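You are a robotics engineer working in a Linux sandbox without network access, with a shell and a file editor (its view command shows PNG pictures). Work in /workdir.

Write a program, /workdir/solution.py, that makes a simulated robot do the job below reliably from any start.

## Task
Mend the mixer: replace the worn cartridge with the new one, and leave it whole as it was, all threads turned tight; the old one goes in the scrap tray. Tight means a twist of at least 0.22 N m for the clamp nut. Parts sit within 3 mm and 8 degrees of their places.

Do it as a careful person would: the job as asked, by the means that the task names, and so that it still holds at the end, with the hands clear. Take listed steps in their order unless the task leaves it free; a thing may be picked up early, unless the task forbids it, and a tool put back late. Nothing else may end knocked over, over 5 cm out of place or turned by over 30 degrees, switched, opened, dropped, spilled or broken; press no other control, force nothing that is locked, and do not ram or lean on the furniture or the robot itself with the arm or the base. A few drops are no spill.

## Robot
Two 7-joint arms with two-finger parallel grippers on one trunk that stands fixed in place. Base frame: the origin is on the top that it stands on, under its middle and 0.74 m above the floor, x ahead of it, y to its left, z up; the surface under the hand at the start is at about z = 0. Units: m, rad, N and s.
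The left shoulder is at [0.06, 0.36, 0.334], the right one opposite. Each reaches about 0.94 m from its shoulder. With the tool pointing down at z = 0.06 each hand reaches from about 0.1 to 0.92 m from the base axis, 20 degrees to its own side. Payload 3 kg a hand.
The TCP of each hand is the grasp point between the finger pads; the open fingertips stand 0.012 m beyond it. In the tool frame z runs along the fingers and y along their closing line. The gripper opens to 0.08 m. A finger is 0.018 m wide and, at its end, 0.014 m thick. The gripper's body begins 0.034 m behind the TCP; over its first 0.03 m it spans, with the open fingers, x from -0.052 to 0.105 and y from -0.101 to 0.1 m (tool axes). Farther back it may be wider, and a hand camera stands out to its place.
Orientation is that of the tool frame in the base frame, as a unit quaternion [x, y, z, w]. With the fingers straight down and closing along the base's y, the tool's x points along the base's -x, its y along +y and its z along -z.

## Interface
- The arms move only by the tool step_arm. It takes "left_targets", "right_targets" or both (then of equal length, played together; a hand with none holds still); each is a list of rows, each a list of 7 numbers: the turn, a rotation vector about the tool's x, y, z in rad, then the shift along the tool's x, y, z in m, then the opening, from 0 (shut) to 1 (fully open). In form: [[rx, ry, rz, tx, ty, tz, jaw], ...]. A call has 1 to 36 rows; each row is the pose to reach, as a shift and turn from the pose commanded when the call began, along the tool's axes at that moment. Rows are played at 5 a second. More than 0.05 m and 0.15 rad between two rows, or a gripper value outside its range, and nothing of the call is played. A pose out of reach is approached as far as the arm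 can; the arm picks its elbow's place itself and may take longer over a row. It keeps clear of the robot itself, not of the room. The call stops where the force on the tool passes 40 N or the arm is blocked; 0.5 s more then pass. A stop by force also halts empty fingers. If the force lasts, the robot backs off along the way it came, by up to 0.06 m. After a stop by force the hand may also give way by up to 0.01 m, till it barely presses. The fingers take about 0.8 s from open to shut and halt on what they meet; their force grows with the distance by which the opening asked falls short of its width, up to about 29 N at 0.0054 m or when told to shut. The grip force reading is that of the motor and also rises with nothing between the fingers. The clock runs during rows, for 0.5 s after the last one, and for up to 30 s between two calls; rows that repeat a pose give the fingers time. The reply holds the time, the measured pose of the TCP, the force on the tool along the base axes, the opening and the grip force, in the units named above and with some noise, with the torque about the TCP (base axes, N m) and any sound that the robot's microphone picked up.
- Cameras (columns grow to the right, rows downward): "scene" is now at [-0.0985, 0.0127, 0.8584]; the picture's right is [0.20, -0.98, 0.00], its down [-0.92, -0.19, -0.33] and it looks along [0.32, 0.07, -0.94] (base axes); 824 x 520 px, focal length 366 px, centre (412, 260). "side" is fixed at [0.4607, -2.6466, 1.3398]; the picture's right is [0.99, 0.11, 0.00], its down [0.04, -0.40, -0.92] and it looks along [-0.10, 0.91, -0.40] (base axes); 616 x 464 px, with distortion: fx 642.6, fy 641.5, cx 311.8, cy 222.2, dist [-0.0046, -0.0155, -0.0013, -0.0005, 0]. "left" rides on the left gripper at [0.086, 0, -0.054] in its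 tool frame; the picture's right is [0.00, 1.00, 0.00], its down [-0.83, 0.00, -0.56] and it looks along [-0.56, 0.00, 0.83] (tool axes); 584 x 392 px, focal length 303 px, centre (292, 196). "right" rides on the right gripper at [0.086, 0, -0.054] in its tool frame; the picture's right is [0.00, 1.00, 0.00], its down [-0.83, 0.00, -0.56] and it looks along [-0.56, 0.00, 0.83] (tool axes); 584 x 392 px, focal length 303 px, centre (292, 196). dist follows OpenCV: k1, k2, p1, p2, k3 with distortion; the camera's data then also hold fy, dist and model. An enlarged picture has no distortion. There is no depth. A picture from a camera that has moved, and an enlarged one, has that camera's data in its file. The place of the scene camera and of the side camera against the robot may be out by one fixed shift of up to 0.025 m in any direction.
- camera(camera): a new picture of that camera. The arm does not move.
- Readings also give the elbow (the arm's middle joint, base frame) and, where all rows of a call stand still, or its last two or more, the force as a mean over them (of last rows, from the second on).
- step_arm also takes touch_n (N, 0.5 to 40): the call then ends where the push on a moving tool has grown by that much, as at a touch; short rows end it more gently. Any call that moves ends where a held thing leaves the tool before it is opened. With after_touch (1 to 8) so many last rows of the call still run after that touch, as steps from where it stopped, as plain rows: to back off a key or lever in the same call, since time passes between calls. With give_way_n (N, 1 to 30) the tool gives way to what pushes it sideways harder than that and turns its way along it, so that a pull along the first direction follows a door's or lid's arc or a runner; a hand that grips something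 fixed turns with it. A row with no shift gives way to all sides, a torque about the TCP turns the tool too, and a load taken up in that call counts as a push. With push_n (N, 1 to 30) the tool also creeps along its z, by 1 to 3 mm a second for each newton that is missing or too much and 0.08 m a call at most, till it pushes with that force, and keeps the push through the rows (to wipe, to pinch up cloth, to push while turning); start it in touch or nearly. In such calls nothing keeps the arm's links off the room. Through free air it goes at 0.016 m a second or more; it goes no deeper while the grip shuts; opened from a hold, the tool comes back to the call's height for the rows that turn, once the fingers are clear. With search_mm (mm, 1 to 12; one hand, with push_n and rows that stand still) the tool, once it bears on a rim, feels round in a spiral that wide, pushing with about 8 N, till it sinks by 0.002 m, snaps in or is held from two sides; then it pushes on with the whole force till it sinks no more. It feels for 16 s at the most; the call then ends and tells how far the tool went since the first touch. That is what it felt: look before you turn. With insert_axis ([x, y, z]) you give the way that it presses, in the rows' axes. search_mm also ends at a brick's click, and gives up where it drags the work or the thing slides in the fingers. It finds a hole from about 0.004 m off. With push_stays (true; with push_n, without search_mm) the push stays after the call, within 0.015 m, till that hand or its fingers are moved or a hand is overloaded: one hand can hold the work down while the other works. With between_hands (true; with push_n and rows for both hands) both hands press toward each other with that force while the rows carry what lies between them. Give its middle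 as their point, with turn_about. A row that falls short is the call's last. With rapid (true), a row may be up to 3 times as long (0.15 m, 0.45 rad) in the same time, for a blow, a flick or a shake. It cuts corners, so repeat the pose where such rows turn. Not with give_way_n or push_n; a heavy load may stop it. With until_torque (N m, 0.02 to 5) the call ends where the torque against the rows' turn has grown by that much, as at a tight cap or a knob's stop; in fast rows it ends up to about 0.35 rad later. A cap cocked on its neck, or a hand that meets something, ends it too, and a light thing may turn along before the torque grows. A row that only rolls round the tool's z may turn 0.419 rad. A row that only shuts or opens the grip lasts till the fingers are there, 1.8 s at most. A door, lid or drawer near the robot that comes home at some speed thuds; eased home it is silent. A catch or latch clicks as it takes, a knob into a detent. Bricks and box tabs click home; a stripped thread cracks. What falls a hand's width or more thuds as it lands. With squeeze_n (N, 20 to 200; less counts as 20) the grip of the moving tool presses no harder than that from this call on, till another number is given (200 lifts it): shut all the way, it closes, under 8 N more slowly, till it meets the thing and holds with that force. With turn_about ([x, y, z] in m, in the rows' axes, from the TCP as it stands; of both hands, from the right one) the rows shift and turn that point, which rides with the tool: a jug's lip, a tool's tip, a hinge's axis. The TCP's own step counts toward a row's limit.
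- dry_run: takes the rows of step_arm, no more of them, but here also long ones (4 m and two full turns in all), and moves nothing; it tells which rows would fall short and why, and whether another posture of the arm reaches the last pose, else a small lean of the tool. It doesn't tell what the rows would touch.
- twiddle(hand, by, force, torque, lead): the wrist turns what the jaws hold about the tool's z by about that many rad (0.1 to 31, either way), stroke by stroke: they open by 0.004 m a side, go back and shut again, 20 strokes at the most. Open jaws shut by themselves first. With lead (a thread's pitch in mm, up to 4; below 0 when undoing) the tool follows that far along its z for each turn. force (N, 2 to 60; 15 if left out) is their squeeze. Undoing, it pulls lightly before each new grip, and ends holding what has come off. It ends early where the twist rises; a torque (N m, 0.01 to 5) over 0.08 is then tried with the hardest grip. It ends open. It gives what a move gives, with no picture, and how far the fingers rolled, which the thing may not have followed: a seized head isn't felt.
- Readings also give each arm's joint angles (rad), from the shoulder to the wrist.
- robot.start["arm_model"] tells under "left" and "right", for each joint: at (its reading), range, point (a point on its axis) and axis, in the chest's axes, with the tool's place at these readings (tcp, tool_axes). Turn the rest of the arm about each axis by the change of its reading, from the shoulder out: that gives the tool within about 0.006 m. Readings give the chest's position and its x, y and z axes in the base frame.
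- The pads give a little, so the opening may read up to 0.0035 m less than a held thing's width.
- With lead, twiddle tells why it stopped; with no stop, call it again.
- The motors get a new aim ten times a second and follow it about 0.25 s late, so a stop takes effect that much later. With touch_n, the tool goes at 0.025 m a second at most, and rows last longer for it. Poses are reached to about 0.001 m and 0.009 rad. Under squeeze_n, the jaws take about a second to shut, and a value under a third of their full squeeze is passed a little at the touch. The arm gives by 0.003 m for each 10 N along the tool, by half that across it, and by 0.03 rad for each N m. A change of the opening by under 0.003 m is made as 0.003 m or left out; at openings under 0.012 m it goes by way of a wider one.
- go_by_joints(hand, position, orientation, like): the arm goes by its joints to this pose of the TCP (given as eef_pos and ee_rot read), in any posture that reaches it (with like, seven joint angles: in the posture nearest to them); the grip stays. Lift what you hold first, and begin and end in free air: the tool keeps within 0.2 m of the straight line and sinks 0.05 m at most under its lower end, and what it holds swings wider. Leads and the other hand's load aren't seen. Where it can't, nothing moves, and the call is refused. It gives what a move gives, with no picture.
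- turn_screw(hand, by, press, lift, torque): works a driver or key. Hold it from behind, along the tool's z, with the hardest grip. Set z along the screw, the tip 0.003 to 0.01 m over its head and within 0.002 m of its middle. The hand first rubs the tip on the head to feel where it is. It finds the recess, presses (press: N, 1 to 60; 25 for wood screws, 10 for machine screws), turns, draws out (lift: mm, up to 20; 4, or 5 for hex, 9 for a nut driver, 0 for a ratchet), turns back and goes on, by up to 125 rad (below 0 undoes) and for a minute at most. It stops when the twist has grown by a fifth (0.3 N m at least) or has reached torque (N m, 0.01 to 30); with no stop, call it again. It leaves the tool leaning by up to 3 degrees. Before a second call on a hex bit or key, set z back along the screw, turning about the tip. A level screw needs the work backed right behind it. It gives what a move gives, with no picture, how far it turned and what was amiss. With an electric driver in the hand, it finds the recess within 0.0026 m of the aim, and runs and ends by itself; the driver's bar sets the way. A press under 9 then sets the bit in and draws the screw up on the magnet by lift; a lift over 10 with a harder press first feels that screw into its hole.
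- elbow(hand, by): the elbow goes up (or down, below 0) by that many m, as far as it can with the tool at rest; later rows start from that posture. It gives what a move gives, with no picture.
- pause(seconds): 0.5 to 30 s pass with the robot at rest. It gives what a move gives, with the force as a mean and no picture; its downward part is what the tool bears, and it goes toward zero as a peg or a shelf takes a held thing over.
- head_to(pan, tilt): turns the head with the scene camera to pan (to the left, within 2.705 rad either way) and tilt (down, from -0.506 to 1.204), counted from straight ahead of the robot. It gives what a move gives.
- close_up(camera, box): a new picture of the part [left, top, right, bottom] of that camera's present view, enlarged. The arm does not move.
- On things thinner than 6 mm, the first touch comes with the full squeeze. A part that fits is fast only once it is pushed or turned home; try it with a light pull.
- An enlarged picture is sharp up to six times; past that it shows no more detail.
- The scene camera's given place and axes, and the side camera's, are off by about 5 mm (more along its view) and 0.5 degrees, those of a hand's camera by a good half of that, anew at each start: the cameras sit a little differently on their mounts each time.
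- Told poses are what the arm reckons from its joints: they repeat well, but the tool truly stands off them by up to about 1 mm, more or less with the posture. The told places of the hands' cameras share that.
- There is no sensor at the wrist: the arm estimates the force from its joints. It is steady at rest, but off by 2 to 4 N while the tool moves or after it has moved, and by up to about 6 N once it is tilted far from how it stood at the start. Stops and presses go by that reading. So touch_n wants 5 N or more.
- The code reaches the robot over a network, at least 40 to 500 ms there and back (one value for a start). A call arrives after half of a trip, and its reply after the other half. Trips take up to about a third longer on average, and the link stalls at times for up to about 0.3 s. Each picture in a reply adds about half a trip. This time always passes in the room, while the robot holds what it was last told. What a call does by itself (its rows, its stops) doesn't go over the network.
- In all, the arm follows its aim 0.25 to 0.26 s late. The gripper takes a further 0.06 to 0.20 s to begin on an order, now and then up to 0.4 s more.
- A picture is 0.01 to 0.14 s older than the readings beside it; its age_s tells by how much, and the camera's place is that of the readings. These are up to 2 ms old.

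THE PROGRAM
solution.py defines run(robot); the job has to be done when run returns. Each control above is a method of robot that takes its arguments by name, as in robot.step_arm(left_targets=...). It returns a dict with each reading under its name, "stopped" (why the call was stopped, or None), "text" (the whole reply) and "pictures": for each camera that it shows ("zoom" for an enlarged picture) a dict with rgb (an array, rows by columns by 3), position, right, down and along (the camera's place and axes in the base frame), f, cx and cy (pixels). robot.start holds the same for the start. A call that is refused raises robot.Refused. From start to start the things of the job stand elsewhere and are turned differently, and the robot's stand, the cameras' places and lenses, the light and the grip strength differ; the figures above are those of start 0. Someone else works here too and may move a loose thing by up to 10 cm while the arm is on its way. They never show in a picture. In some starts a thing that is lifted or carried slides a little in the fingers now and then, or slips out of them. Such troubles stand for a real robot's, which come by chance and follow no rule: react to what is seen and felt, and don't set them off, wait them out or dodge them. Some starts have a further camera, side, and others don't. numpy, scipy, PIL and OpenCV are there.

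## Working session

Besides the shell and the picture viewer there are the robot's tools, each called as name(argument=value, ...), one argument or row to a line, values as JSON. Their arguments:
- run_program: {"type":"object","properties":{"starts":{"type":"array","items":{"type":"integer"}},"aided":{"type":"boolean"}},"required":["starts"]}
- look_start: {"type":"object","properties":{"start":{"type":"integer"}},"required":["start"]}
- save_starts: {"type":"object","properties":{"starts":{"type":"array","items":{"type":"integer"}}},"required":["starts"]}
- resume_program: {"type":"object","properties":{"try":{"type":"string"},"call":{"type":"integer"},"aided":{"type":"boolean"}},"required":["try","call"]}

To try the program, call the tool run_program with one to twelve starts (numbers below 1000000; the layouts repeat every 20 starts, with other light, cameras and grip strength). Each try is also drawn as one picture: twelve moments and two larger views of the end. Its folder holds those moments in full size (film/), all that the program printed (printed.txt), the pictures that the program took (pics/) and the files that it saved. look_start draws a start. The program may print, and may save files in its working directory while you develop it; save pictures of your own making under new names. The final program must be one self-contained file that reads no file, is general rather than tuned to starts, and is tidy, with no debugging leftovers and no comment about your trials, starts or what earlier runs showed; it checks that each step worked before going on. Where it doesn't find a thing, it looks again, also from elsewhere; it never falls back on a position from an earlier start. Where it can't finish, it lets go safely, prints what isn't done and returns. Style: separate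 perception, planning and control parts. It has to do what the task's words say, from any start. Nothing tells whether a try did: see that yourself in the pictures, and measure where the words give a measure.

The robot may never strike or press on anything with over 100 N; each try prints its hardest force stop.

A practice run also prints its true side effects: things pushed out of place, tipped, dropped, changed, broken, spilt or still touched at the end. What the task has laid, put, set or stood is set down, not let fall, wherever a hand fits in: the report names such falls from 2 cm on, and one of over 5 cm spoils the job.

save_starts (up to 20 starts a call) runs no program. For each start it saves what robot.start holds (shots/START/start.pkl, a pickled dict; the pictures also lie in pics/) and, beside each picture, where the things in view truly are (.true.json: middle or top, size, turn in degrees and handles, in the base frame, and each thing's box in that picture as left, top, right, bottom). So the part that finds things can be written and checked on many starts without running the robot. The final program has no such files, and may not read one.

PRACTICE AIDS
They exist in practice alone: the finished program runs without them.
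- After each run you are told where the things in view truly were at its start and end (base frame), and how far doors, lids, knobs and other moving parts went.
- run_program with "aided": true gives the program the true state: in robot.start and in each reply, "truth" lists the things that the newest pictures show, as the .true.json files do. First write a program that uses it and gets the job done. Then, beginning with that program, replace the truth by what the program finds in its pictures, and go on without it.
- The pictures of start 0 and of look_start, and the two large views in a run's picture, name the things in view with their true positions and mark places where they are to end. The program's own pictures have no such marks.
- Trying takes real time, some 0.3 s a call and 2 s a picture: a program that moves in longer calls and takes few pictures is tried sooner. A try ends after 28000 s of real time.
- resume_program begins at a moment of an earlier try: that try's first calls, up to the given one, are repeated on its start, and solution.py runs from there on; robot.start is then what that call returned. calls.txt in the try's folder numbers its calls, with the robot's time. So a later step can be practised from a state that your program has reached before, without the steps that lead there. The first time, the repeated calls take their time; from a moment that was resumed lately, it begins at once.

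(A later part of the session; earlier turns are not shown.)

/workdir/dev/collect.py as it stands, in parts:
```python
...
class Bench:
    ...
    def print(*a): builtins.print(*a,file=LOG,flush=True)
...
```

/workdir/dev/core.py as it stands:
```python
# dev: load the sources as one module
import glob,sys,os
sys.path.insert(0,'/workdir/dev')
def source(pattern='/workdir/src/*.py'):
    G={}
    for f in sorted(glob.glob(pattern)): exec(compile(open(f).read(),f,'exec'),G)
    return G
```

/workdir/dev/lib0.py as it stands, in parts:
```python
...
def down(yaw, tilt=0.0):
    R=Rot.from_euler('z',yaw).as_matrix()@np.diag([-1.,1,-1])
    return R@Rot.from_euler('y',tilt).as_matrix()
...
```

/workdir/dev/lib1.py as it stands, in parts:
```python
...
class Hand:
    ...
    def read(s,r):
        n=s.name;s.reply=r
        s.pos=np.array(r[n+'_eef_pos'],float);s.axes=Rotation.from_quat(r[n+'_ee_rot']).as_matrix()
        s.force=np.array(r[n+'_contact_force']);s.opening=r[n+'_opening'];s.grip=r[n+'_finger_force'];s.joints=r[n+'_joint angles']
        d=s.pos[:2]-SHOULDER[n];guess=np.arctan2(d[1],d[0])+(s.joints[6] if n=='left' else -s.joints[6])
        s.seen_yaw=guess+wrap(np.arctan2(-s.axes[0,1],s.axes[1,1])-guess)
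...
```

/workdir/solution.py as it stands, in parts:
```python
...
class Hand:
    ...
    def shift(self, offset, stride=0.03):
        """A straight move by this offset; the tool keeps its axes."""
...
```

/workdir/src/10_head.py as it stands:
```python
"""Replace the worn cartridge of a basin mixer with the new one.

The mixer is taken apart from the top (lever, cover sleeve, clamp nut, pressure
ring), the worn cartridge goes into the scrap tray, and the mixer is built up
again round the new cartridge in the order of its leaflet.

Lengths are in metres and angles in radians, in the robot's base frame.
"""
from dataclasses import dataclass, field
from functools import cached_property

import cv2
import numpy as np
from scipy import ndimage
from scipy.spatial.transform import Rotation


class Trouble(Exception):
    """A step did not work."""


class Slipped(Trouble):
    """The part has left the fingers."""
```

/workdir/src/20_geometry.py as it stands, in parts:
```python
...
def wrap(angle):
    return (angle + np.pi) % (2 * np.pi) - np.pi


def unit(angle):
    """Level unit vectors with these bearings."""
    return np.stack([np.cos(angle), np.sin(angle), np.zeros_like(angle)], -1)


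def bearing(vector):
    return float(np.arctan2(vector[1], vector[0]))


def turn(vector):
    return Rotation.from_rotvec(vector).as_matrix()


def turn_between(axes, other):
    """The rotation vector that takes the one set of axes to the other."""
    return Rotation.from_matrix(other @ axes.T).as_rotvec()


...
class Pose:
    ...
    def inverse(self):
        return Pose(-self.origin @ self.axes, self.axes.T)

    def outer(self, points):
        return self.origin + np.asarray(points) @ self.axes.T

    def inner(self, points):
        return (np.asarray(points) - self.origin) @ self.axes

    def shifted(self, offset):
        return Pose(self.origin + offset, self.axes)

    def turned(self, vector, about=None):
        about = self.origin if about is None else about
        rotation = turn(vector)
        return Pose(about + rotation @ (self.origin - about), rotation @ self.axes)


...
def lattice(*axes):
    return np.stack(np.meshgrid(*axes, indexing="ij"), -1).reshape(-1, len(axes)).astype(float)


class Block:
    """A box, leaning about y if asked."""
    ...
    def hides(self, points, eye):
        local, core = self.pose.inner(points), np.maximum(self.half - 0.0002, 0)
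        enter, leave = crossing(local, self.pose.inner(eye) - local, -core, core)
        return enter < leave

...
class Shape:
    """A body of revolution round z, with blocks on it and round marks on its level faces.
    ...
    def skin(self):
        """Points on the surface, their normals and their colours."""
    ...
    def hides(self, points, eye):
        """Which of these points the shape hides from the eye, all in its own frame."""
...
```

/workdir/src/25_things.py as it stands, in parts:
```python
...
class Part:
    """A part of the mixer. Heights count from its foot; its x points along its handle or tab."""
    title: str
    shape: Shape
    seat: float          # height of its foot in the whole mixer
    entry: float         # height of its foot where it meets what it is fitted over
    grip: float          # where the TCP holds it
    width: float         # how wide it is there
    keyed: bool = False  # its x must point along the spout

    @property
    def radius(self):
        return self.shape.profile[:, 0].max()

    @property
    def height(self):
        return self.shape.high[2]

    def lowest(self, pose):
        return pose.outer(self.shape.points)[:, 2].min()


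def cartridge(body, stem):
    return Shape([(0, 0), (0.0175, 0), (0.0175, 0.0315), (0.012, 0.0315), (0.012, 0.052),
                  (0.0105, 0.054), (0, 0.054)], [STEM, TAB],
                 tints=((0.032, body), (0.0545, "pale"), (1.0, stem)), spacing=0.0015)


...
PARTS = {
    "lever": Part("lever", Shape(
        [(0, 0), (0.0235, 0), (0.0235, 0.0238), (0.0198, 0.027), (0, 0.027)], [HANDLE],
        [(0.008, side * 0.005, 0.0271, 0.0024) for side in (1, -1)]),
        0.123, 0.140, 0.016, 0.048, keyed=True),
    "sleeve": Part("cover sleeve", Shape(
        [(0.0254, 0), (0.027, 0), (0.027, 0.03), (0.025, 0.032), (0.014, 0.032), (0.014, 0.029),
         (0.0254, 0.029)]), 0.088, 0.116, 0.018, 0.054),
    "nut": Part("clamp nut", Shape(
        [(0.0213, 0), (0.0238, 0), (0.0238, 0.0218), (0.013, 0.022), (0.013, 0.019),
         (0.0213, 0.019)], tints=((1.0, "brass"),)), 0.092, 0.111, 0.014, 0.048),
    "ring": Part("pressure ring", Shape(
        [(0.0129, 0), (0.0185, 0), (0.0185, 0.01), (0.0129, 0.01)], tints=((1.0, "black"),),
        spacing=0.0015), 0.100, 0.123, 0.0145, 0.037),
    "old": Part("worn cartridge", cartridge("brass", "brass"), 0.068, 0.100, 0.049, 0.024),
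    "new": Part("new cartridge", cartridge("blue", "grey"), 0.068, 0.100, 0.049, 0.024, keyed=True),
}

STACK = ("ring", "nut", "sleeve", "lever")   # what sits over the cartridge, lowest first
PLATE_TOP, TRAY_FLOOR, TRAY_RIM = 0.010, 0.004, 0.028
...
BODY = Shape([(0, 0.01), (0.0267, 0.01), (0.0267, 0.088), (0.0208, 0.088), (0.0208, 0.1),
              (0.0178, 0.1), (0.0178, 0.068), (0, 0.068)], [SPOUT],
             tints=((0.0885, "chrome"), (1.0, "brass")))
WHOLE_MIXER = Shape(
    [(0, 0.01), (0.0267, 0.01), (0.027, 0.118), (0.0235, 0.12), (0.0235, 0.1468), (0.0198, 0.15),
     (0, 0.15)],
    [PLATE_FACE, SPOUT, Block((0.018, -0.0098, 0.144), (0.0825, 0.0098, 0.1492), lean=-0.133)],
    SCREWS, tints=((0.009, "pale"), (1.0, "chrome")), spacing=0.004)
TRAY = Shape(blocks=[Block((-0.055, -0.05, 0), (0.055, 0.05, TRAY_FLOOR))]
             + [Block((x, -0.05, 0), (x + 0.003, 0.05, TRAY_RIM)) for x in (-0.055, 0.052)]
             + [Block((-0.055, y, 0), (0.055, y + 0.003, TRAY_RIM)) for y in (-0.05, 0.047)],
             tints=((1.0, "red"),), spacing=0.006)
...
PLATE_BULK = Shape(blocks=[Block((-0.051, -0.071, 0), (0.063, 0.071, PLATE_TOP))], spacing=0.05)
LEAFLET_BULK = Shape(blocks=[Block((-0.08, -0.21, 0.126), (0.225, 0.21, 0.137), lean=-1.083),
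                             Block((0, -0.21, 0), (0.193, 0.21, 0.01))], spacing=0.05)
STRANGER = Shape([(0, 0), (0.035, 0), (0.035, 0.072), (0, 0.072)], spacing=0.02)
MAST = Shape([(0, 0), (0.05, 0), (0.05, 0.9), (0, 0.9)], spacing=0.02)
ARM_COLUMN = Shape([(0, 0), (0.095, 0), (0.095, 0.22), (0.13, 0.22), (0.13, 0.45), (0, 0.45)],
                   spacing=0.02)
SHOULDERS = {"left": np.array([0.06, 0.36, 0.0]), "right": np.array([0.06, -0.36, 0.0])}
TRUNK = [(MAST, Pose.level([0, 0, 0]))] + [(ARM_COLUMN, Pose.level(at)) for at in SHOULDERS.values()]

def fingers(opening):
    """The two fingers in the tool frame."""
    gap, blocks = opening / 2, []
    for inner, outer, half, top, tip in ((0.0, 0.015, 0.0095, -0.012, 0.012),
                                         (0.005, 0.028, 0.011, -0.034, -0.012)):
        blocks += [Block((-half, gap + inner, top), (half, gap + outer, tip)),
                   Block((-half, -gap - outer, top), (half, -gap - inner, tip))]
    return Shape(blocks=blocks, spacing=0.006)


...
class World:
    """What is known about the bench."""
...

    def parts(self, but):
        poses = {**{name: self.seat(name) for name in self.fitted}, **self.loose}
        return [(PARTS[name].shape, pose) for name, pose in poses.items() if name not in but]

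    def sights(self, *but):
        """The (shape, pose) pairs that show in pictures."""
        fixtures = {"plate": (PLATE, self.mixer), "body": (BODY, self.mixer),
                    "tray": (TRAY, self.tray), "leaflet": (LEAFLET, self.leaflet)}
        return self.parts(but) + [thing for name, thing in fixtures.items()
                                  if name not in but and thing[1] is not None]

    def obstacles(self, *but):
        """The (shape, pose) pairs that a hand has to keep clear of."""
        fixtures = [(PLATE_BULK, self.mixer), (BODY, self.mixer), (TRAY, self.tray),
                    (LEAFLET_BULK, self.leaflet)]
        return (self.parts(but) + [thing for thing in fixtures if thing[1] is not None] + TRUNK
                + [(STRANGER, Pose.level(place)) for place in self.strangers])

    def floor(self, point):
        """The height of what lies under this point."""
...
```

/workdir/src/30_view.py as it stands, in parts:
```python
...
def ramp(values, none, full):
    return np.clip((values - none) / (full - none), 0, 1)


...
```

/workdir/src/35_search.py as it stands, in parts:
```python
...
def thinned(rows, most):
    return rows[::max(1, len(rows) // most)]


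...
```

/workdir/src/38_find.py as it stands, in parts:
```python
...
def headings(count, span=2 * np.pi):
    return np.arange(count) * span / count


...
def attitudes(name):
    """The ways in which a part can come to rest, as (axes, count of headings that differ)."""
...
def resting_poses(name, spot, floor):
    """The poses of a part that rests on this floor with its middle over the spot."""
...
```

```bash
cd /workdir && cat > src/40_reach.py <<'E'
# =============================================================================
# Planning: reach, clearance and routes
# =============================================================================

REACH = (0.305, 0.76)          # of the wrist from its shoulder, seen from above
TWIST_RANGE = (-2.0, 1.85)     # of the last joint, as far as the elbow stays up
HANDEDNESS = {"left": 1, "right": -1}
FULL_OPENING = 0.08
HOVER = 0.08                   # how far back from its work a hand arrives and looks
TRAVEL_HEIGHT = 0.078          # whatever travels stays above all that stands loose on the bench
TOUCHING, ROOMY = 0.0015, 0.02


@dataclass(frozen=True)
class Move:
    """A pose for a hand to work in, and how wide its fingers are as it comes and goes."""
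    side: str
    tool: Pose
    opening: float

    def is_like(self, other):
        return self.side == other.side and close_to(self.tool, other.tool, 0.03, 0.3)


def close_to(pose, other, distance, angle):
    return (np.linalg.norm(pose.origin - other.origin) < distance
            and np.linalg.norm(turn_between(pose.axes, other.axes)) < angle)


def tool_axes(yaw, pitch=0.0, roll=0.0):
    """At zero the tool points down and its camera looks along x. Pitch raises the camera."""
    return Rotation.from_euler("ZXY", [yaw, roll, np.pi + pitch]).as_matrix()


def yaw_of(tool):
    return bearing(tool.axes[:, 1]) - np.pi / 2


def backed(tool, distance):
    return tool.shifted(-distance * tool.axes[:, 2])


def stance_of(side, tool):
    """A tool pose as seen from the shoulder: distance, bearing, height, twist, pitch and roll."""
    way, (x_up, y_up, z_up) = tool.origin - SHOULDERS[side], tool.axes[2]
    twist = HANDEDNESS[side] * wrap(yaw_of(tool) - bearing(way))
    return np.array([np.hypot(*way[:2]), bearing(way), way[2], twist, np.arctan2(x_up, -z_up),
                     np.arcsin(y_up)])


def tool_at(side, stance):
    distance, azimuth, height, twist, pitch, roll = stance
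    return Pose(SHOULDERS[side] + distance * unit(azimuth) + height * UP,
                tool_axes(azimuth + HANDEDNESS[side] * twist, pitch, roll))


def rest_move(side):
    return Move(side, tool_at(side, [0.38, 0.32 * HANDEDNESS[side], 0.38, 0, 0, 0]), FULL_OPENING)


def strain(side, tool):
    """How awkward a pose is for this arm; infinite where it is out of reach."""
    distance, _, _, twist, _, _ = stance_of(side, backed(tool, 0.21))
    if not (REACH[0] <= distance <= REACH[1] and TWIST_RANGE[0] <= twist <= TWIST_RANGE[1]):
        return np.inf
    return (0.02 * twist ** 2 + 0.1 * ramp(abs(twist), 1.55, 2.0)
            + 0.2 * ramp(distance, REACH[0] + 0.04, REACH[0]) + 0.2 * ramp(distance, 0.66, REACH[1]))


def cloud(shape):
    return np.vstack([shape.points, shape.skin[0]])


@lru_cache(maxsize=64)
def hand_cloud(opening):
    """Points all over the hand, in the tool frame."""
    return np.vstack([cloud(fingers(opening)), cloud(HAND), cloud(WRIST)])


@lru_cache(maxsize=64)
def corridor(opening):
    """Points that the hand passes on its way in from its hover pose."""
    return np.vstack([hand_cloud(opening), hand_cloud(opening)[::3] - HOVER * UP]
                     + [fingers(opening).points - back * UP for back in (0.012, 0.025, 0.04)])


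def gaps(obstacles, points, enough=ROOMY):
    """The least distance of the points from each obstacle, counted up to enough."""
    least = np.full(len(obstacles), enough)
    for index, (shape, pose) in enumerate(obstacles):
        local = pose.inner(points)
        near = ((local > shape.low - enough) & (local < shape.high + enough)).all(1)
        if near.any():
            least[index] = min(enough, shape.distance(local[near]).min())
    return least


def crowding(obstacles, points):
    """A cost for coming near things; infinite where the points touch one, or the bench."""
    if points[:, 2].min() < TOUCHING:
        return np.inf
    room = gaps(obstacles, points)
    return np.inf if (room < TOUCHING).any() else 0.4 * np.sum((1 - room / ROOMY) ** 3)


def cheapest_first(offers, surcharge):
    """The options of (cost, option) pairs, in the order of cost plus surcharge. The surcharge is
    only worked out as far as needed; an infinite one rules an option out."""
    waiting = []
    for index, (cost, option) in enumerate(sorted(offers, key=lambda offer: offer[0])):
        while waiting and waiting[0][0] <= cost + 0.03:
            yield heapq.heappop(waiting)[2]
        total = cost + surcharge(option) if cost < np.inf else cost
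        if total < np.inf:
            heapq.heappush(waiting, (total, index, option))
    yield from (option for _, _, option in sorted(waiting))


def stances_along(corners, stride=0.03, swing=0.12):
    """Stances in short steps through these corners, without the first."""
    steps = []
    for start, end in zip(corners, corners[1:]):
        out, round_, up, twist, pitch, roll = np.abs(end - start)
        count = max(np.linalg.norm([out, round_ * max(start[0], end[0]), up]) / stride,
                    np.linalg.norm([round_ + twist, pitch, roll]) / swing)
        steps += list(np.linspace(start, end, int(np.ceil(count)) + 1)[1:])
    return steps


def plan_routes(obstacles, side, start, goal, points):
    """Ways from a stance to a tool pose: up, across as low as the things on the way allow, and
    down. points: the hand and its load, in the tool frame. The robot minds its own trunk."""
    obstacles = [thing for thing in obstacles if thing[0] not in (MAST, ARM_COLUMN)]
    end = stance_of(side, goal)

    def clouds(stances):
        return np.vstack([tool_at(side, stance).outer(points) for stance in stances])

    wanted = np.minimum(*(gaps(obstacles, clouds([stance])) for stance in (start, end))) - 0.002
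    turn_first, turn_last = np.r_[start[:3], end[3:]], np.r_[end[:3], start[3:]]
    farther_out = (start + end) / 2 + [0.07, 0, 0, 0, 0, 0]
    for between in ([], [turn_first], [turn_last], [farther_out]):
        track = np.array([start, *between, end])
        track[:, 2] = 0.0
        swept = clouds([track[0], *stances_along(track, 0.015, 0.15)])
        lowest = max(start[2], end[2], TRAVEL_HEIGHT - swept[:, 2].min())
        for height in np.arange(lowest, max(lowest, 0.42) + 0.01, 0.012):
            if (gaps(obstacles, swept + height * UP) >= wanted).all():
                track[:, 2] = height
                upright = stances_along([start, track[0]]) + stances_along([track[-1], end])
                if (gaps(obstacles, clouds([end, *upright])) >= np.minimum(wanted, 0.004)).all():
                    yield [tool_at(side, stance) for stance in stances_along([start, *track, end])]
                break
E
cat > src/45_plan.py <<'E'
# =============================================================================
# Planning: where to look from, how to take a part, and where to set it down
# =============================================================================

PITCHES = np.radians(np.arange(-36, 73, 4))
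SPOT_GRID = lattice(np.arange(0.08, 0.6, 0.02), np.arange(-0.5, 0.5, 0.02), [0.0])


def working_side(world):
    """The hand that has the mixer best within its reach."""
    return min(SHOULDERS, key=lambda side: (
        not 0.36 < np.linalg.norm(world.mixer.origin - SHOULDERS[side]) < 0.66, side == "left"))


def finger_room(name):
    """The openings with which to come to a part, the wider one first."""
    return [min(FULL_OPENING, PARTS[name].width + spare) for spare in (0.028, 0.012)]


def plan_looks(world, sides, target, now, unlike=(), rise=HOVER + 0.01):
    """Poses from which a hand's camera has a clear view of a point. now: the hands' poses.
    unlike: poses whose direction of view is not to be repeated."""
    obstacles, offers = world.obstacles(), []
    for side in sides:
        for yaw in headings(16):
            alike = sum(ramp(abs(wrap(yaw - yaw_of(tool))), 1.4, 0.0) for tool in unlike)
            turning = 0.02 * abs(wrap(yaw - yaw_of(now[side])))
            for back, up in ((0.0, 0.0), (0.02, 0.04), (0.04, 0.09), (0.1, 0.06), (0.2, 0.12)):
                tool = Pose(target - back * unit(yaw) + (rise + up) * UP, tool_axes(yaw))
                cost = 0.3 * sides.index(side) + 2 * alike + turning + 3 * np.hypot(back, up)
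                offers.append((cost + strain(side, tool), Move(side, tool, FULL_OPENING)))
    patch = target + 0.02 * unit(headings(8))
    screens = [thing for thing in obstacles if thing[0] is not STRANGER
               and gaps([thing], target[None])[0] > 0.004]

    def surcharge(move):
        eye = move.tool.outer(HAND_CAMERA)
        hidden = np.any([shape.hides(pose.inner(patch), pose.inner(eye))
                         for shape, pose in screens], 0)
        return 3 * crowding(obstacles, move.tool.outer(hand_cloud(FULL_OPENING))) + hidden.mean()

    return cheapest_first(offers, surcharge)


def lean_of(held):
    """How far a held part's axis is turned about the closing line from a straight hold."""
    return float(np.arctan2(-held.axes[0, 2], -held.axes[2, 2]))


def layings(name, held):
    """The pitches at which a held part can be set on a floor so that it comes to rest, as
    (cost, pitch, quarter turns from upright). Gravity does what the hand cannot."""
    part, lean = PARTS[name], lean_of(held)
    pitches = np.append(PITCHES, np.clip(-lean, PITCHES[0], PITCHES[-1]))
    ups = np.stack([np.sin(pitches), 0 * pitches, -np.cos(pitches)])
    room = ((hand_cloud(part.width)[::2] @ ups).min(0)
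            - (held.outer(thinned(part.shape.points, 120)) @ ups).min(0))
    tilts = np.abs(wrap(pitches + lean))
    quarters = np.rint(tilts / (np.pi / 2))
    askew = np.abs(tilts - quarters * np.pi / 2)
    steady = (room > TOUCHING) & (askew < np.where(quarters == 0, part.topple, 0.24))
    costs = quarters * (1 + askew) + askew + 0.15 * np.abs(pitches)
    return sorted(zip(costs[steady], pitches[steady], quarters[steady]))


def straight_holds(name, pose):
    """Tool poses that hold a part along its axis."""
    return [pose @ Pose(PARTS[name].grip * UP, tool_axes(angle)) for angle in headings(36)]


def slanted_holds(name, pose):
    """Tool poses with the closing line square to a part's axis and about level, as (cost, pose)."""
    level = np.cross(UP, pose.axes[:, 2]) + 1e-3 * pose.axes[:, 1]
    for angle in bearing(level @ pose.axes) + headings(24):
        closing = pose.axes @ unit(angle)
        roll = np.arcsin(closing[2])
        for pitch in PITCHES if abs(roll) < 0.3 else ():
            axes = tool_axes(bearing(closing) - np.pi / 2, pitch, roll)
            for rank, height in enumerate(PARTS[name].waists):
                for back in (0.0, 0.004, 0.008):
                    cost = 0.1 + 0.05 * rank + 10 * back + 0.1 * abs(pitch) + 0.5 * abs(roll)
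                    yield cost, backed(Pose(pose.outer(height * UP), axes), back)


def plan_fittings(world, side, name, held):
    """Poses of the hand in which the part that it holds is on its seat."""
    if held.axes[2, 2] > -0.97:
        return []
    angles = [0.0] if PARTS[name].keyed else headings(36)
    tools = [world.seat(name).turned(angle * UP) @ held.inverse() for angle in angles]
    return [Move(side, tool, finger_room(name)[0]) for tool in tools if strain(side, tool) < np.inf]


def rank_at_mixer(world, name, moves, now):
    """These moves of a hand at the mixer, the roomiest first."""
    obstacles = world.obstacles(name, "body", *world.fitted)
    offers = [(strain(move.side, move.tool) + 0.02 * abs(wrap(yaw_of(move.tool) - yaw_of(now))), move)
              for move in moves]
    return cheapest_first(offers, lambda move: crowding(
        obstacles, move.tool.outer(corridor(move.opening))))


def can_close(name, pose, tool, opening):
    """Whether the fingers get to the part's round side without meeting the rest of it."""
    part = [(PARTS[name].shape, pose)]
    return (gaps(part, tool.outer(corridor(opening)))[0] >= TOUCHING
            and gaps(part, tool.outer(cloud(fingers(PARTS[name].width + 0.005))))[0] >= TOUCHING)


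def plan_removals(world, side, name, now):
    """Holds on a part that sits on its seat."""
    seat, opening = world.seat(name), finger_room(name)[0]
    tools = [tool for tool in straight_holds(name, seat)
             if name != "lever" or abs(tool.axes[:, 0] @ seat.axes[:, 0]) > 0.98]
    return rank_at_mixer(world, name, [Move(side, tool, opening) for tool in tools], now)


def plan_grasps(world, name, takers, to_fit=False):
    """Holds on a loose part. Best are those with which one of the takers can fit it or stand it
    upright at once, then those that bring it nearer to that."""
    pose, offers = world.loose[name], []
    holds = [(0.0, tool) for tool in straight_holds(name, pose)] if pose.tilt < 0.6 else []
    for cost, tool in holds + list(slanted_holds(name, pose)):
        if tool.outer(hand_cloud(FULL_OPENING)[::2])[:, 2].min() < TOUCHING:
            continue
        held, straight = tool.inverse() @ pose, cost == 0.0
        strains = {side: strain(side, tool) for side in SHOULDERS}
        ways = layings(name, held) if min(strains.values()) < np.inf else []
        for side in SHOULDERS if ways else ():
            total = cost + strains[side] + ways[0][0] + (0.6 * (side != takers[0]) if side in takers
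                                                         else 1.0)
            if to_fit and straight and side in takers:
                fittings = plan_fittings(world, side, name, held) if PARTS[name].keyed else None
                total += -2.0 if fittings is None else min(
                    [0.0] + [strain(side, fitting.tool) - 2.0 for fitting in fittings])
            if straight and PARTS[name].keyed:
                total += 0.1 * abs(held.heading)
            offers += [(total + 0.15 * rank, Move(side, tool, opening))
                       for rank, opening in enumerate(finger_room(name))]
    obstacles = world.obstacles(name)

    def surcharge(move):
        if not can_close(name, pose, move.tool, move.opening):
            return np.inf
        return crowding(obstacles, move.tool.outer(corridor(move.opening)))

    return cheapest_first(offers, surcharge)


def bench_spots(world, name, sides):
    """Roomy places on the bare bench, near the mixer and well within these hands' reach, as
    (cost, place)."""
    things = world.obstacles(name) + [(WHOLE_MIXER, world.mixer)]
    room = np.min([shape.distance(pose.inner(SPOT_GRID + height * UP)) for shape, pose in things
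                   for height in (0.005, 0.04)], 0) - PARTS[name].radius
    cells = np.rint((SPOT_GRID[:, :2] - [MAP_X[0], MAP_Y[0]]) / MAP_CELL).astype(int)
    bare = world.bare[cells[:, 0], cells[:, 1]] - PARTS[name].radius
    from_mixer = np.linalg.norm(SPOT_GRID - world.mixer.origin, axis=1)
    costs = 2 * from_mixer + 0.8 * ramp(room, 0.06, 0.01) ** 2 + 0.3 * ramp(bare, 0.03, 0.0)
    costs[(room < 0.012) | (bare < 0.0) | (from_mixer < 0.11)] = np.inf
    for side in sides:
        distance = np.linalg.norm(SPOT_GRID - SHOULDERS[side], axis=1)
        costs += 0.4 * ramp(distance, 0.37, REACH[0]) + 0.4 * ramp(distance, 0.62, REACH[1])
        costs[(distance < REACH[0] + 0.015) | (distance > REACH[1] - 0.04)] = np.inf
    return [(costs[i], SPOT_GRID[i]) for i in np.argsort(costs)[:60] if costs[i] < np.inf]


def tray_spots(world):
    """Places on the tray's floor, the middle first, as (cost, place)."""
    shifts = lattice([-0.022, 0.0, 0.022], [-0.018, 0.0, 0.018], [TRAY_FLOOR])
    return [(8 * np.hypot(*shift[:2]), world.tray.outer(shift)) for shift in shifts]


def plan_puts(world, side, name, held, spots, now):
    """Poses of the hand in which the part that it holds touches down on one of these spots."""
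    part, offers = PARTS[name], []
    ways = layings(name, held)
    for way_cost, pitch, quarters in ways[:1] + ways[2:7:2]:
        for yaw in headings(24):
            tool = Pose(np.zeros(3), tool_axes(yaw, pitch))
            pose = tool @ held
            foot = np.r_[pose.outer(part.shape.middle[2] * UP)[:2], part.lowest(pose)]
            cost = way_cost + 0.02 * abs(wrap(yaw - yaw_of(now)))
            if part.keyed and quarters == 0:
                cost += 0.05 * abs(wrap(pose.heading - world.mixer.heading))
            for spot_cost, spot in spots:
                move = Move(side, tool.shifted(spot - foot), finger_room(name)[1])
                # A part left lying is best taken again from either side, with the wrist half turned
                crosswise = 0.3 * abs(np.cos(stance_of(side, move.tool)[3])) * (quarters > 0)
                offers.append((cost + spot_cost + crosswise + strain(side, move.tool), move))
    obstacles = world.obstacles(name)
    load = held.outer(part.shape.points)

    def surcharge(move):
        placed = move.tool.outer(load)
        placed[:, 2] = np.maximum(placed[:, 2], placed[:, 2].min() + 0.008)
        return (crowding(obstacles, move.tool.outer(corridor(finger_room(name)[0])))
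                + crowding(obstacles, placed))

    return cheapest_first(offers, surcharge)


def tray_takers(world):
    """The hands that can stand a cartridge in the tray, the working hand first."""
    held = Pose(PARTS["old"].grip * UP, tool_axes(0.0))
    sides = sorted(SHOULDERS, key=lambda side: side != working_side(world))
    return [side for side in sides if next(plan_puts(
        world, side, "old", held, tray_spots(world), rest_move(side).tool), None) is not None]
E
python3 - <<'P'
import re
p='/workdir/src/10_head.py'; s=open(p).read()
s=s.replace("from dataclasses import dataclass, field\nfrom functools import cached_property","import heapq\nfrom dataclasses import dataclass, field\nfrom functools import cached_property, lru_cache, partial")
open(p,'w').write(s)
p='/workdir/src/25_things.py'; s=open(p).read()
s=s.replace("""    grip: float          # where the TCP holds it
    width: float         # how wide it is there
""","""    grip: float          # where the TCP holds it along its axis
    waists: tuple        # and where from other directions
    width: float         # how wide it is there
    topple: float = 0.7  # the tilt from which it surely drops back on its foot
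""")
s=s.replace("0.123, 0.140, 0.016, 0.048, keyed=True)","0.123, 0.140, 0.016, (0.012, 0.006), 0.048, keyed=True)")
s=s.replace("0.088, 0.116, 0.018, 0.054)","0.088, 0.116, 0.018, (0.016, 0.008), 0.054)")
s=s.replace("0.092, 0.111, 0.014, 0.048)","0.092, 0.111, 0.0145, (0.011, 0.005), 0.048)")
s=s.replace("0.100, 0.123, 0.0145, 0.037)","0.100, 0.123, 0.0145, (0.005, 0.008), 0.037)")
s=s.replace('''"old": Part("worn cartridge", cartridge("brass", "brass"), 0.068, 0.100, 0.049, 0.024),''','''"old": Part("worn cartridge", cartridge("brass", "brass"),
                0.068, 0.100, 0.049, (0.046, 0.05), 0.024, topple=0.3),''')
s=s.replace('''"new": Part("new cartridge", cartridge("blue", "grey"), 0.068, 0.100, 0.049, 0.024, keyed=True),''','''"new": Part("new cartridge", cartridge("blue", "grey"),
                0.068, 0.100, 0.049, (0.046, 0.05), 0.024, topple=0.3, keyed=True),''')
s=s.replace('''def fingers(opening):''','''# The hand, in the tool frame
HAND_CAMERA = np.array([0.086, 0.0, -0.054])
HAND = Shape(blocks=[Block((-0.022, -0.104, -0.06), (0.022, 0.104, -0.034)),
                     Block((-0.032, -0.104, -0.12), (0.032, 0.104, -0.06)),
                     Block((0.02, -0.015, -0.075), (0.106, 0.015, -0.034)),
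                     Block((-0.055, -0.03, -0.11), (-0.03, 0.03, -0.045))], spacing=0.013)
WRIST = Shape(blocks=[Block((-0.05, -0.06, -0.27), (0.05, 0.06, -0.12))], spacing=0.03)


@lru_cache(maxsize=64)
def fingers(opening):''')
s=s.replace('''        fixtures = [(PLATE_BULK, self.mixer), (BODY, self.mixer), (TRAY, self.tray),
                    (LEAFLET_BULK, self.leaflet)]
        return (self.parts(but) + [thing for thing in fixtures if thing[1] is not None] + TRUNK
                + [(STRANGER, Pose.level(place)) for place in self.strangers])''','''        fixtures = {"plate": (PLATE_BULK, self.mixer), "body": (BODY, self.mixer),
                    "tray": (TRAY, self.tray), "leaflet": (LEAFLET_BULK, self.leaflet)}
        return (self.things(fixtures, but) + TRUNK
                + [(STRANGER, Pose.level(place)) for place in self.strangers])''')
s=s.replace('''    def parts(self, but):
        poses = {**{name: self.seat(name) for name in self.fitted}, **self.loose}
        return [(PARTS[name].shape, pose) for name, pose in poses.items() if name not in but]
''','''    def things(self, fixtures, but):
        poses = {**{name: self.seat(name) for name in self.fitted}, **self.loose}
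        things = {**{name: (PARTS[name].shape, pose) for name, pose in poses.items()}, **fixtures}
        return [thing for name, thing in things.items() if name not in but and thing[1] is not None]
''')
s=s.replace('''        return self.parts(but) + [thing for name, thing in fixtures.items()
                                  if name not in but and thing[1] is not None]''','''        return self.things(fixtures, but)''')
open(p,'w').write(s)
P
cat > dev/worlds.py <<'E'
from core import source
import numpy as np, json, glob, time, itertools
G=source('/workdir/src/[1234]*.py'); globals().update(G)
np.set_printoptions(suppress=True,precision=3,linewidth=170)
def world_of(s):
    T={t['name']:t for t in json.load(open(glob.glob(f'/workdir/shots/{s}/pics/*scene.true.json')[0]))['things']}
    t=T['scrap tray']; L=T['mixer leaflet']; h=np.radians(L['yaw']+90); n=T['new cartridge']
    W=World(mixer=Pose.level([*T['cover sleeve']['centre'][:2],0],np.pi),tray=Pose.level([*t.get('top',t.get('centre'))[:2],0],np.radians(t['yaw'])),
      leaflet=Pose.level(np.array([*L['centre'][:2],0])-.0965*unit(h),h),fitted=['old',*STACK])
    W.loose['new']=Pose.level([*n['centre'][:2],0],np.radians(n['yaw']-90))
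    X,Y=np.meshgrid(MAP_X,MAP_Y,indexing='ij'); W.bare=np.minimum(.6-X,.55-abs(Y))
    return W
E
cat > dev/t_plan.py <<'E'
from worlds import *
print(len(hand_cloud(.08)),len(corridor(.08)))
for s in range(20):
    W=world_of(s); t0=time.time(); out=[]; now=rest_move('right').tool
    for n in STACK[::-1]:
        m=next(plan_removals(W,'right',n,now)); held=m.tool.inverse()@W.seat(n); W.fitted.remove(n)
        p=next(plan_puts(W,'right',n,held,bench_spots(W,n,['right']),m.tool)); W.loose[n]=p.tool@held; now=p.tool
        out.append(f"{n[0]} {(W.loose[n].origin-W.mixer.origin)[:2].round(2)}")
    tk=tray_takers(W); t1=time.time(); W.fitted.remove('old')
    for n in ('new',*STACK):
        g=next(plan_grasps(W,n,['right'],True)); held=g.tool.inverse()@W.loose[n]
        out.append(f"{g.side[0]}{len(plan_fittings(W,g.side,n,held))}/{np.degrees(held.heading):.0f}/{crowding(W.obstacles(n),g.tool.outer(corridor(g.opening))):.2f}")
        del W.loose[n]; W.fitted.append(n)
    print(s,*out,[x[0] for x in tk],f'{t1-t0:.1f} {time.time()-t1:.1f}s')
E
cd dev && python3 t_plan.py
```

```text
636 1280
0 l [-0.    0.16] s [ 0.08 -0.14] n [0.1  0.14] r [ 0.12 -0.04] r1/-0/0.01 r22/40/0.02 r22/40/0.00 r22/40/0.00 r1/-0/0.00 ['r', 'l'] 1.1 1.4s
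1 l [0.06 0.14] s [ 0.22 -0.3 ] n [ 0.36 -0.2 ] r [0.1  0.08] r1/-0/0.00 r22/60/0.03 r22/30/0.00 r22/50/0.00 r1/10/0.02 ['l'] 1.5 1.4s
2 l [ 0.04 -0.16] s [-0.16  0.06] n [0.12 0.04] r [-0.    0.14] r1/150/0.00 r22/60/0.01 r22/100/0.00 r22/40/0.01 r1/-0/0.00 ['r', 'l'] 1.0 1.4s
3 l [ 0.13 -0.03] s [0.15 0.09] n [-0.15  0.07] r [-0.05  0.15] r1/20/0.00 r22/80/0.03 r22/50/0.00 r22/50/0.00 r1/10/0.00 ['r', 'l'] 1.0 1.4s
4 l [ 0.14 -0.06] s [ 0.06 -0.16] n [-0.14 -0.08] r [-0.16  0.06] r1/40/0.02 r22/50/0.01 r22/60/0.01 r22/40/0.00 r1/-0/0.00 ['r', 'l'] 1.0 1.5s
5 l [ 0.14 -0.02] s [ 0.02 -0.16] n [ 0.12 -0.12] r [-0.    0.14] r1/60/0.07 r22/60/0.01 r22/50/0.00 r22/50/0.00 r1/10/0.00 ['r', 'l'] 1.0 1.4s
6 l [ 0.14 -0.02] s [-0.14 -0.08] n [ 0.12 -0.12] r [-0.    0.14] r1/-0/0.01 r22/60/0.01 r22/50/0.00 r22/50/0.01 r1/10/0.00 ['r', 'l'] 0.9 1.3s
7 l [ 0.14 -0.02] s [0.14 0.08] n [-0.1   0.14] r [ 0.16 -0.12] r1/40/0.00 r22/90/0.00 r22/50/0.00 r22/50/0.01 r1/10/0.00 ['l'] 1.4 1.4s
8 l [0.1  0.14] s [-0.14  0.08] n [-0.1   0.18] r [-0.2   0.16] r1/30/0.04 r22/90/0.00 r22/60/0.00 r22/30/0.00 r1/-0/0.00 ['r', 'l'] 0.9 1.3s
9 l [0.02 0.16] s [ 0.12 -0.18] n [-0.16  0.08] r [-0.04  0.24] r1/130/0.19 r22/80/0.01 r22/30/0.04 r22/30/0.00 r1/-0/0.00 ['l'] 1.1 1.3s
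10 l [-0.08 -0.15] s [-0.14 -0.07] n [-0.18  0.03] r [ 0.12 -0.05] r1/120/0.00 r22/100/0.00 r22/60/0.08 r22/50/0.03 r1/-0/0.00 ['r', 'l'] 1.2 1.4s
11 l [-0.14 -0.08] s [-0.16  0.06] n [ 0.12 -0.2 ] r [-0.08  0.14] r1/-30/0.00 r22/40/0.00 r22/70/0.00 r22/50/0.01 r1/10/0.00 ['r', 'l'] 1.1 1.3s
12 l [ 0.04 -0.14] s [-0.14 -0.08] n [-0.    0.14] r [0.1  0.12] r1/10/0.02 r22/60/0.00 r22/60/0.01 r22/50/0.01 r1/10/0.02 ['r', 'l'] 1.1 1.4s
13 l [-0.04 -0.15] s [-0.16 -0.07] n [ 0.04 -0.13] r [-0.16  0.03] r1/120/0.00 r22/60/0.06 r22/70/0.00 r22/40/0.00 r1/-0/0.00 ['r', 'l'] 1.0 1.1s
14 l [ 0.14 -0.03] s [-0.14 -0.09] n [ 0.16 -0.13] r [-0.18  0.01] r1/20/0.01 r22/60/0.08 r22/40/0.00 r22/50/0.00 r1/10/0.00 ['r', 'l'] 0.9 1.0s
15 l [ 0.13 -0.03] s [-0.01 -0.15] n [0.13 0.07] r [ 0.17 -0.13] r1/60/0.00 r22/60/0.00 r22/50/0.00 r22/60/0.00 r1/10/0.00 ['r', 'l'] 0.9 1.3s
16 l [0.14 0.  ] s [-0.    0.16] n [0.12 0.12] r [-0.14  0.08] r0/161/0.00 r22/50/0.02 r22/60/0.00 r22/50/0.00 r1/-0/0.03 ['r', 'l'] 0.9 1.7s
17 l [ 0.02 -0.15] s [-0.14 -0.09] n [-0.18  0.01] r [ 0.06 -0.25] r1/-0/0.00 r22/80/0.00 r22/60/0.08 r22/50/0.00 r1/-0/0.00 ['r', 'l'] 1.1 1.4s
18 l [ 0.1  -0.12] s [-0.14 -0.1 ] n [-0.    0.14] r [-0.1   0.14] r1/30/0.02 r22/60/0.05 r22/60/0.01 r22/40/0.02 r1/-0/0.00 ['r', 'l'] 1.2 1.4s
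19 l [-0.    0.16] s [-0.14  0.08] n [ 0.12 -0.04] r [0.08 0.14] r0/-17/0.00 r22/40/0.01 r22/70/0.00 r22/30/0.00 r1/-0/0.00 ['r', 'l'] 1.0 1.4s
```

```bash
cd /workdir && python3 - <<'P'
p='/workdir/src/45_plan.py'; s=open(p).read()
s=s.replace("""    costs = 2 * from_mixer + 0.8 * ramp(room, 0.06, 0.01) ** 2 + 0.3 * ramp(bare, 0.03, 0.0)
""","""    from_trunk = np.min([shape.distance(pose.inner(SPOT_GRID)) for shape, pose in TRUNK], 0)
    costs = (2 * from_mixer + 0.8 * ramp(room, 0.06, 0.01) ** 2 + 0.3 * ramp(bare, 0.03, 0.0)
             + 0.2 * ramp(from_trunk, 0.15, 0.05))
""")
open(p,'w').write(s)
P
cat > dev/t_erect.py <<'E'
from worlds import *
rng=np.random.default_rng(1)
def settle_down(W,n,pose):
    c=list(resting_poses(n,pose.outer(PARTS[n].shape.middle),0.0))
    if n=='lever': return min(c,key=lambda q:np.linalg.norm(turn_between(q.axes,pose.axes)))
    if n=='ring' and pose.tilt>2.3: return c[0]
    return max(c,key=lambda q:q.axes[:,2]@pose.axes[:,2])
for n in ('lever','sleeve','nut','ring','new'):
  for ai,(ax,cnt) in enumerate(attitudes(n)):
    res=[]; t0=time.time()
    for k in range(8):
        W=world_of(rng.integers(20)); order=['new',*STACK]; W.fitted=order[:order.index(n)]; W.loose.pop('new')
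        while True:
            spot=W.mixer.origin+rng.uniform(.05,.2)*unit(rng.uniform(0,6.3)); p=Pose(np.zeros(3),turn(rng.uniform(0,6.3)*UP)@ax)
            p=p.shifted([spot[0],spot[1],W.floor(spot)-PARTS[n].lowest(p)])
            if gaps(W.obstacles('plate'),p.outer(PARTS[n].shape.points)).min()>0.001: break
        W.loose[n]=p; s=''
        for i in range(5):
            g=next(plan_grasps(W,n,['right'],True),None)
            if g is None: s+=f'NOGRASP{(p.origin-W.mixer.origin)[:2].round(2)}'; break
            held=g.tool.inverse()@W.loose[n]
            if g.side=='right' and plan_fittings(W,'right',n,held): s+='F'; break
            q=next(plan_puts(W,g.side,n,held,bench_spots(W,n,[g.side,'right']),g.tool),None)
            if q is None: s+='NOPUT'; break
            s+=f"{g.side[0]}({np.degrees(stance_of(g.side,g.tool)[4]):.0f},{np.degrees(stance_of(g.side,q.tool)[4]):.0f}>{np.degrees((q.tool@held).tilt):.0f})"
            p=W.loose[n]=settle_down(W,n,q.tool@held)
        res.append(s)
    print(n,ai,f'{(time.time()-t0)/8:.1f}s',' '.join(res),flush=True)
E
cd dev && timeout 550 python3 t_erect.py
```

```text
lever 0 0.9s NOGRASP[-0.09  0.04] r(-16,-16>0)F F NOGRASP[-0.09  0.03] r(-0,-0>0)F F F F
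lever 1 3.5s r(-28,52>97)r(-24,44>22)F r(-20,72>90)r(-8,44>38)F r(-4,-4>180)r(-20,72>91)r(-24,44>22)F r(52,-32>93)r(-28,52>98)r(-24,44>22)F NOGRASP[-0.07  0.01] r(-8,72>103)r(-24,44>22)F r(56,-24>97)r(-20,72>91)r(-4,48>38)F r(-24,60>93)r(-8,44>38)F
lever 2 0.7s NOGRASP[-0.05  0.05] r(-4,-4>90)r(-24,44>22)F NOGRASP[-0.08  0.04] r(-8,44>38)F NOGRASP[ 0.08 -0.  ] r(4,4>90)r(-8,44>38)F r(-0,-0>90)r(-4,48>38)F r(-8,44>38)F
lever 3 1.1s NOGRASP[-0.08  0.09] r(56,56>90)r(-8,48>34)F r(-0,-0>90)r(-8,44>38)F NOGRASP[-0.07 -0.  ] r(-4,-4>90)r(-24,44>22)F r(-0,-0>90)r(-8,44>38)F r(-0,-0>90)r(-8,44>38)F r(-24,44>22)F
sleeve 0 0.7s F F F r(52,52>0)F F F F F
sleeve 1 2.5s r(52,-32>96)r(-0,60>30)F r(60,-28>92)r(-20,56>14)F r(-28,60>92)r(-20,56>14)F l(52,-32>96)r(32,-24>34)F r(-32,56>92)r(-16,52>22)F r(-24,56>100)r(-4,52>34)F r(-24,64>92)r(-32,40>18)F r(60,-28>92)r(-20,56>14)F
sleeve 2 1.5s r(28,28>90)r(-0,56>34)F r(-32,48>10)F r(60,-20>10)F r(-8,52>30)F r(4,4>90)r(-32,48>10)F r(24,-32>34)F NOGRASP[-0.11  0.02] r(-32,48>10)F
nut 0 0.6s r(44,44>0)F F F F F F F r(44,44>0)F
nut 1 3.8s r(-28,60>92)r(-20,48>22)F NOGRASP[-0.09 -0.03] r(-4,-4>180)r(-28,60>92)r(-12,48>30)F r(-16,-12>176)r(-28,60>92)r(8,4>94)r(-32,52>6)F r(-20,-20>180)r(-28,60>92)r(8,4>94)r(-0,52>38)F r(-28,60>92)r(32,-24>34)F r(48,-32>100)r(-12,48>30)F r(8,8>180)r(-20,-20>180)r(-20,-20>180)r(-20,-20>180)r(-20,-20>180)
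nut 2 1.3s NOGRASP[-0.04 -0.05] r(56,-20>14)F r(44,-24>22)F r(-12,-12>90)r(4,4>90)r(-0,52>38)F NOGRASP[0.   0.08] r(-24,48>18)F r(-24,44>22)F r(40,-20>30)F
ring 0 1.3s F NOGRASP[ 0.03 -0.05] F NOGRASP[-0.07  0.03] F NOGRASP[-0.1  -0.03] l(-0,-0>0)F F
ring 1 1.2s NOGRASP[-0.08  0.01] r(40,40>90)r(44,-20>26)F r(-20,44>26)F r(24,24>90)r(-0,-0>90)r(-8,-4>86)r(-8,-4>86)r(-8,-4>86) r(16,16>90)r(-28,44>18)F r(32,-20>38)F NOGRASP[-0.04  0.07] r(-8,52>30)F
new 0 0.6s F F F F F F F F
new 1 1.5s r(-8,72>10)F r(12,12>90)r(-16,72>2)r(-0,-0>0)F r(-0,-0>90)r(-20,70>0)F r(-0,-0>90)r(-20,70>0)F r(-0,-0>90)r(-16,72>2)F r(-16,72>2)F r(16,16>90)r(-12,72>6)F r(-4,-4>90)r(-8,72>10)F/workdir/src/45_plan.py:76: RuntimeWarning: invalid value encountered in arcsin
  roll = np.arcsin(closing[2])
```

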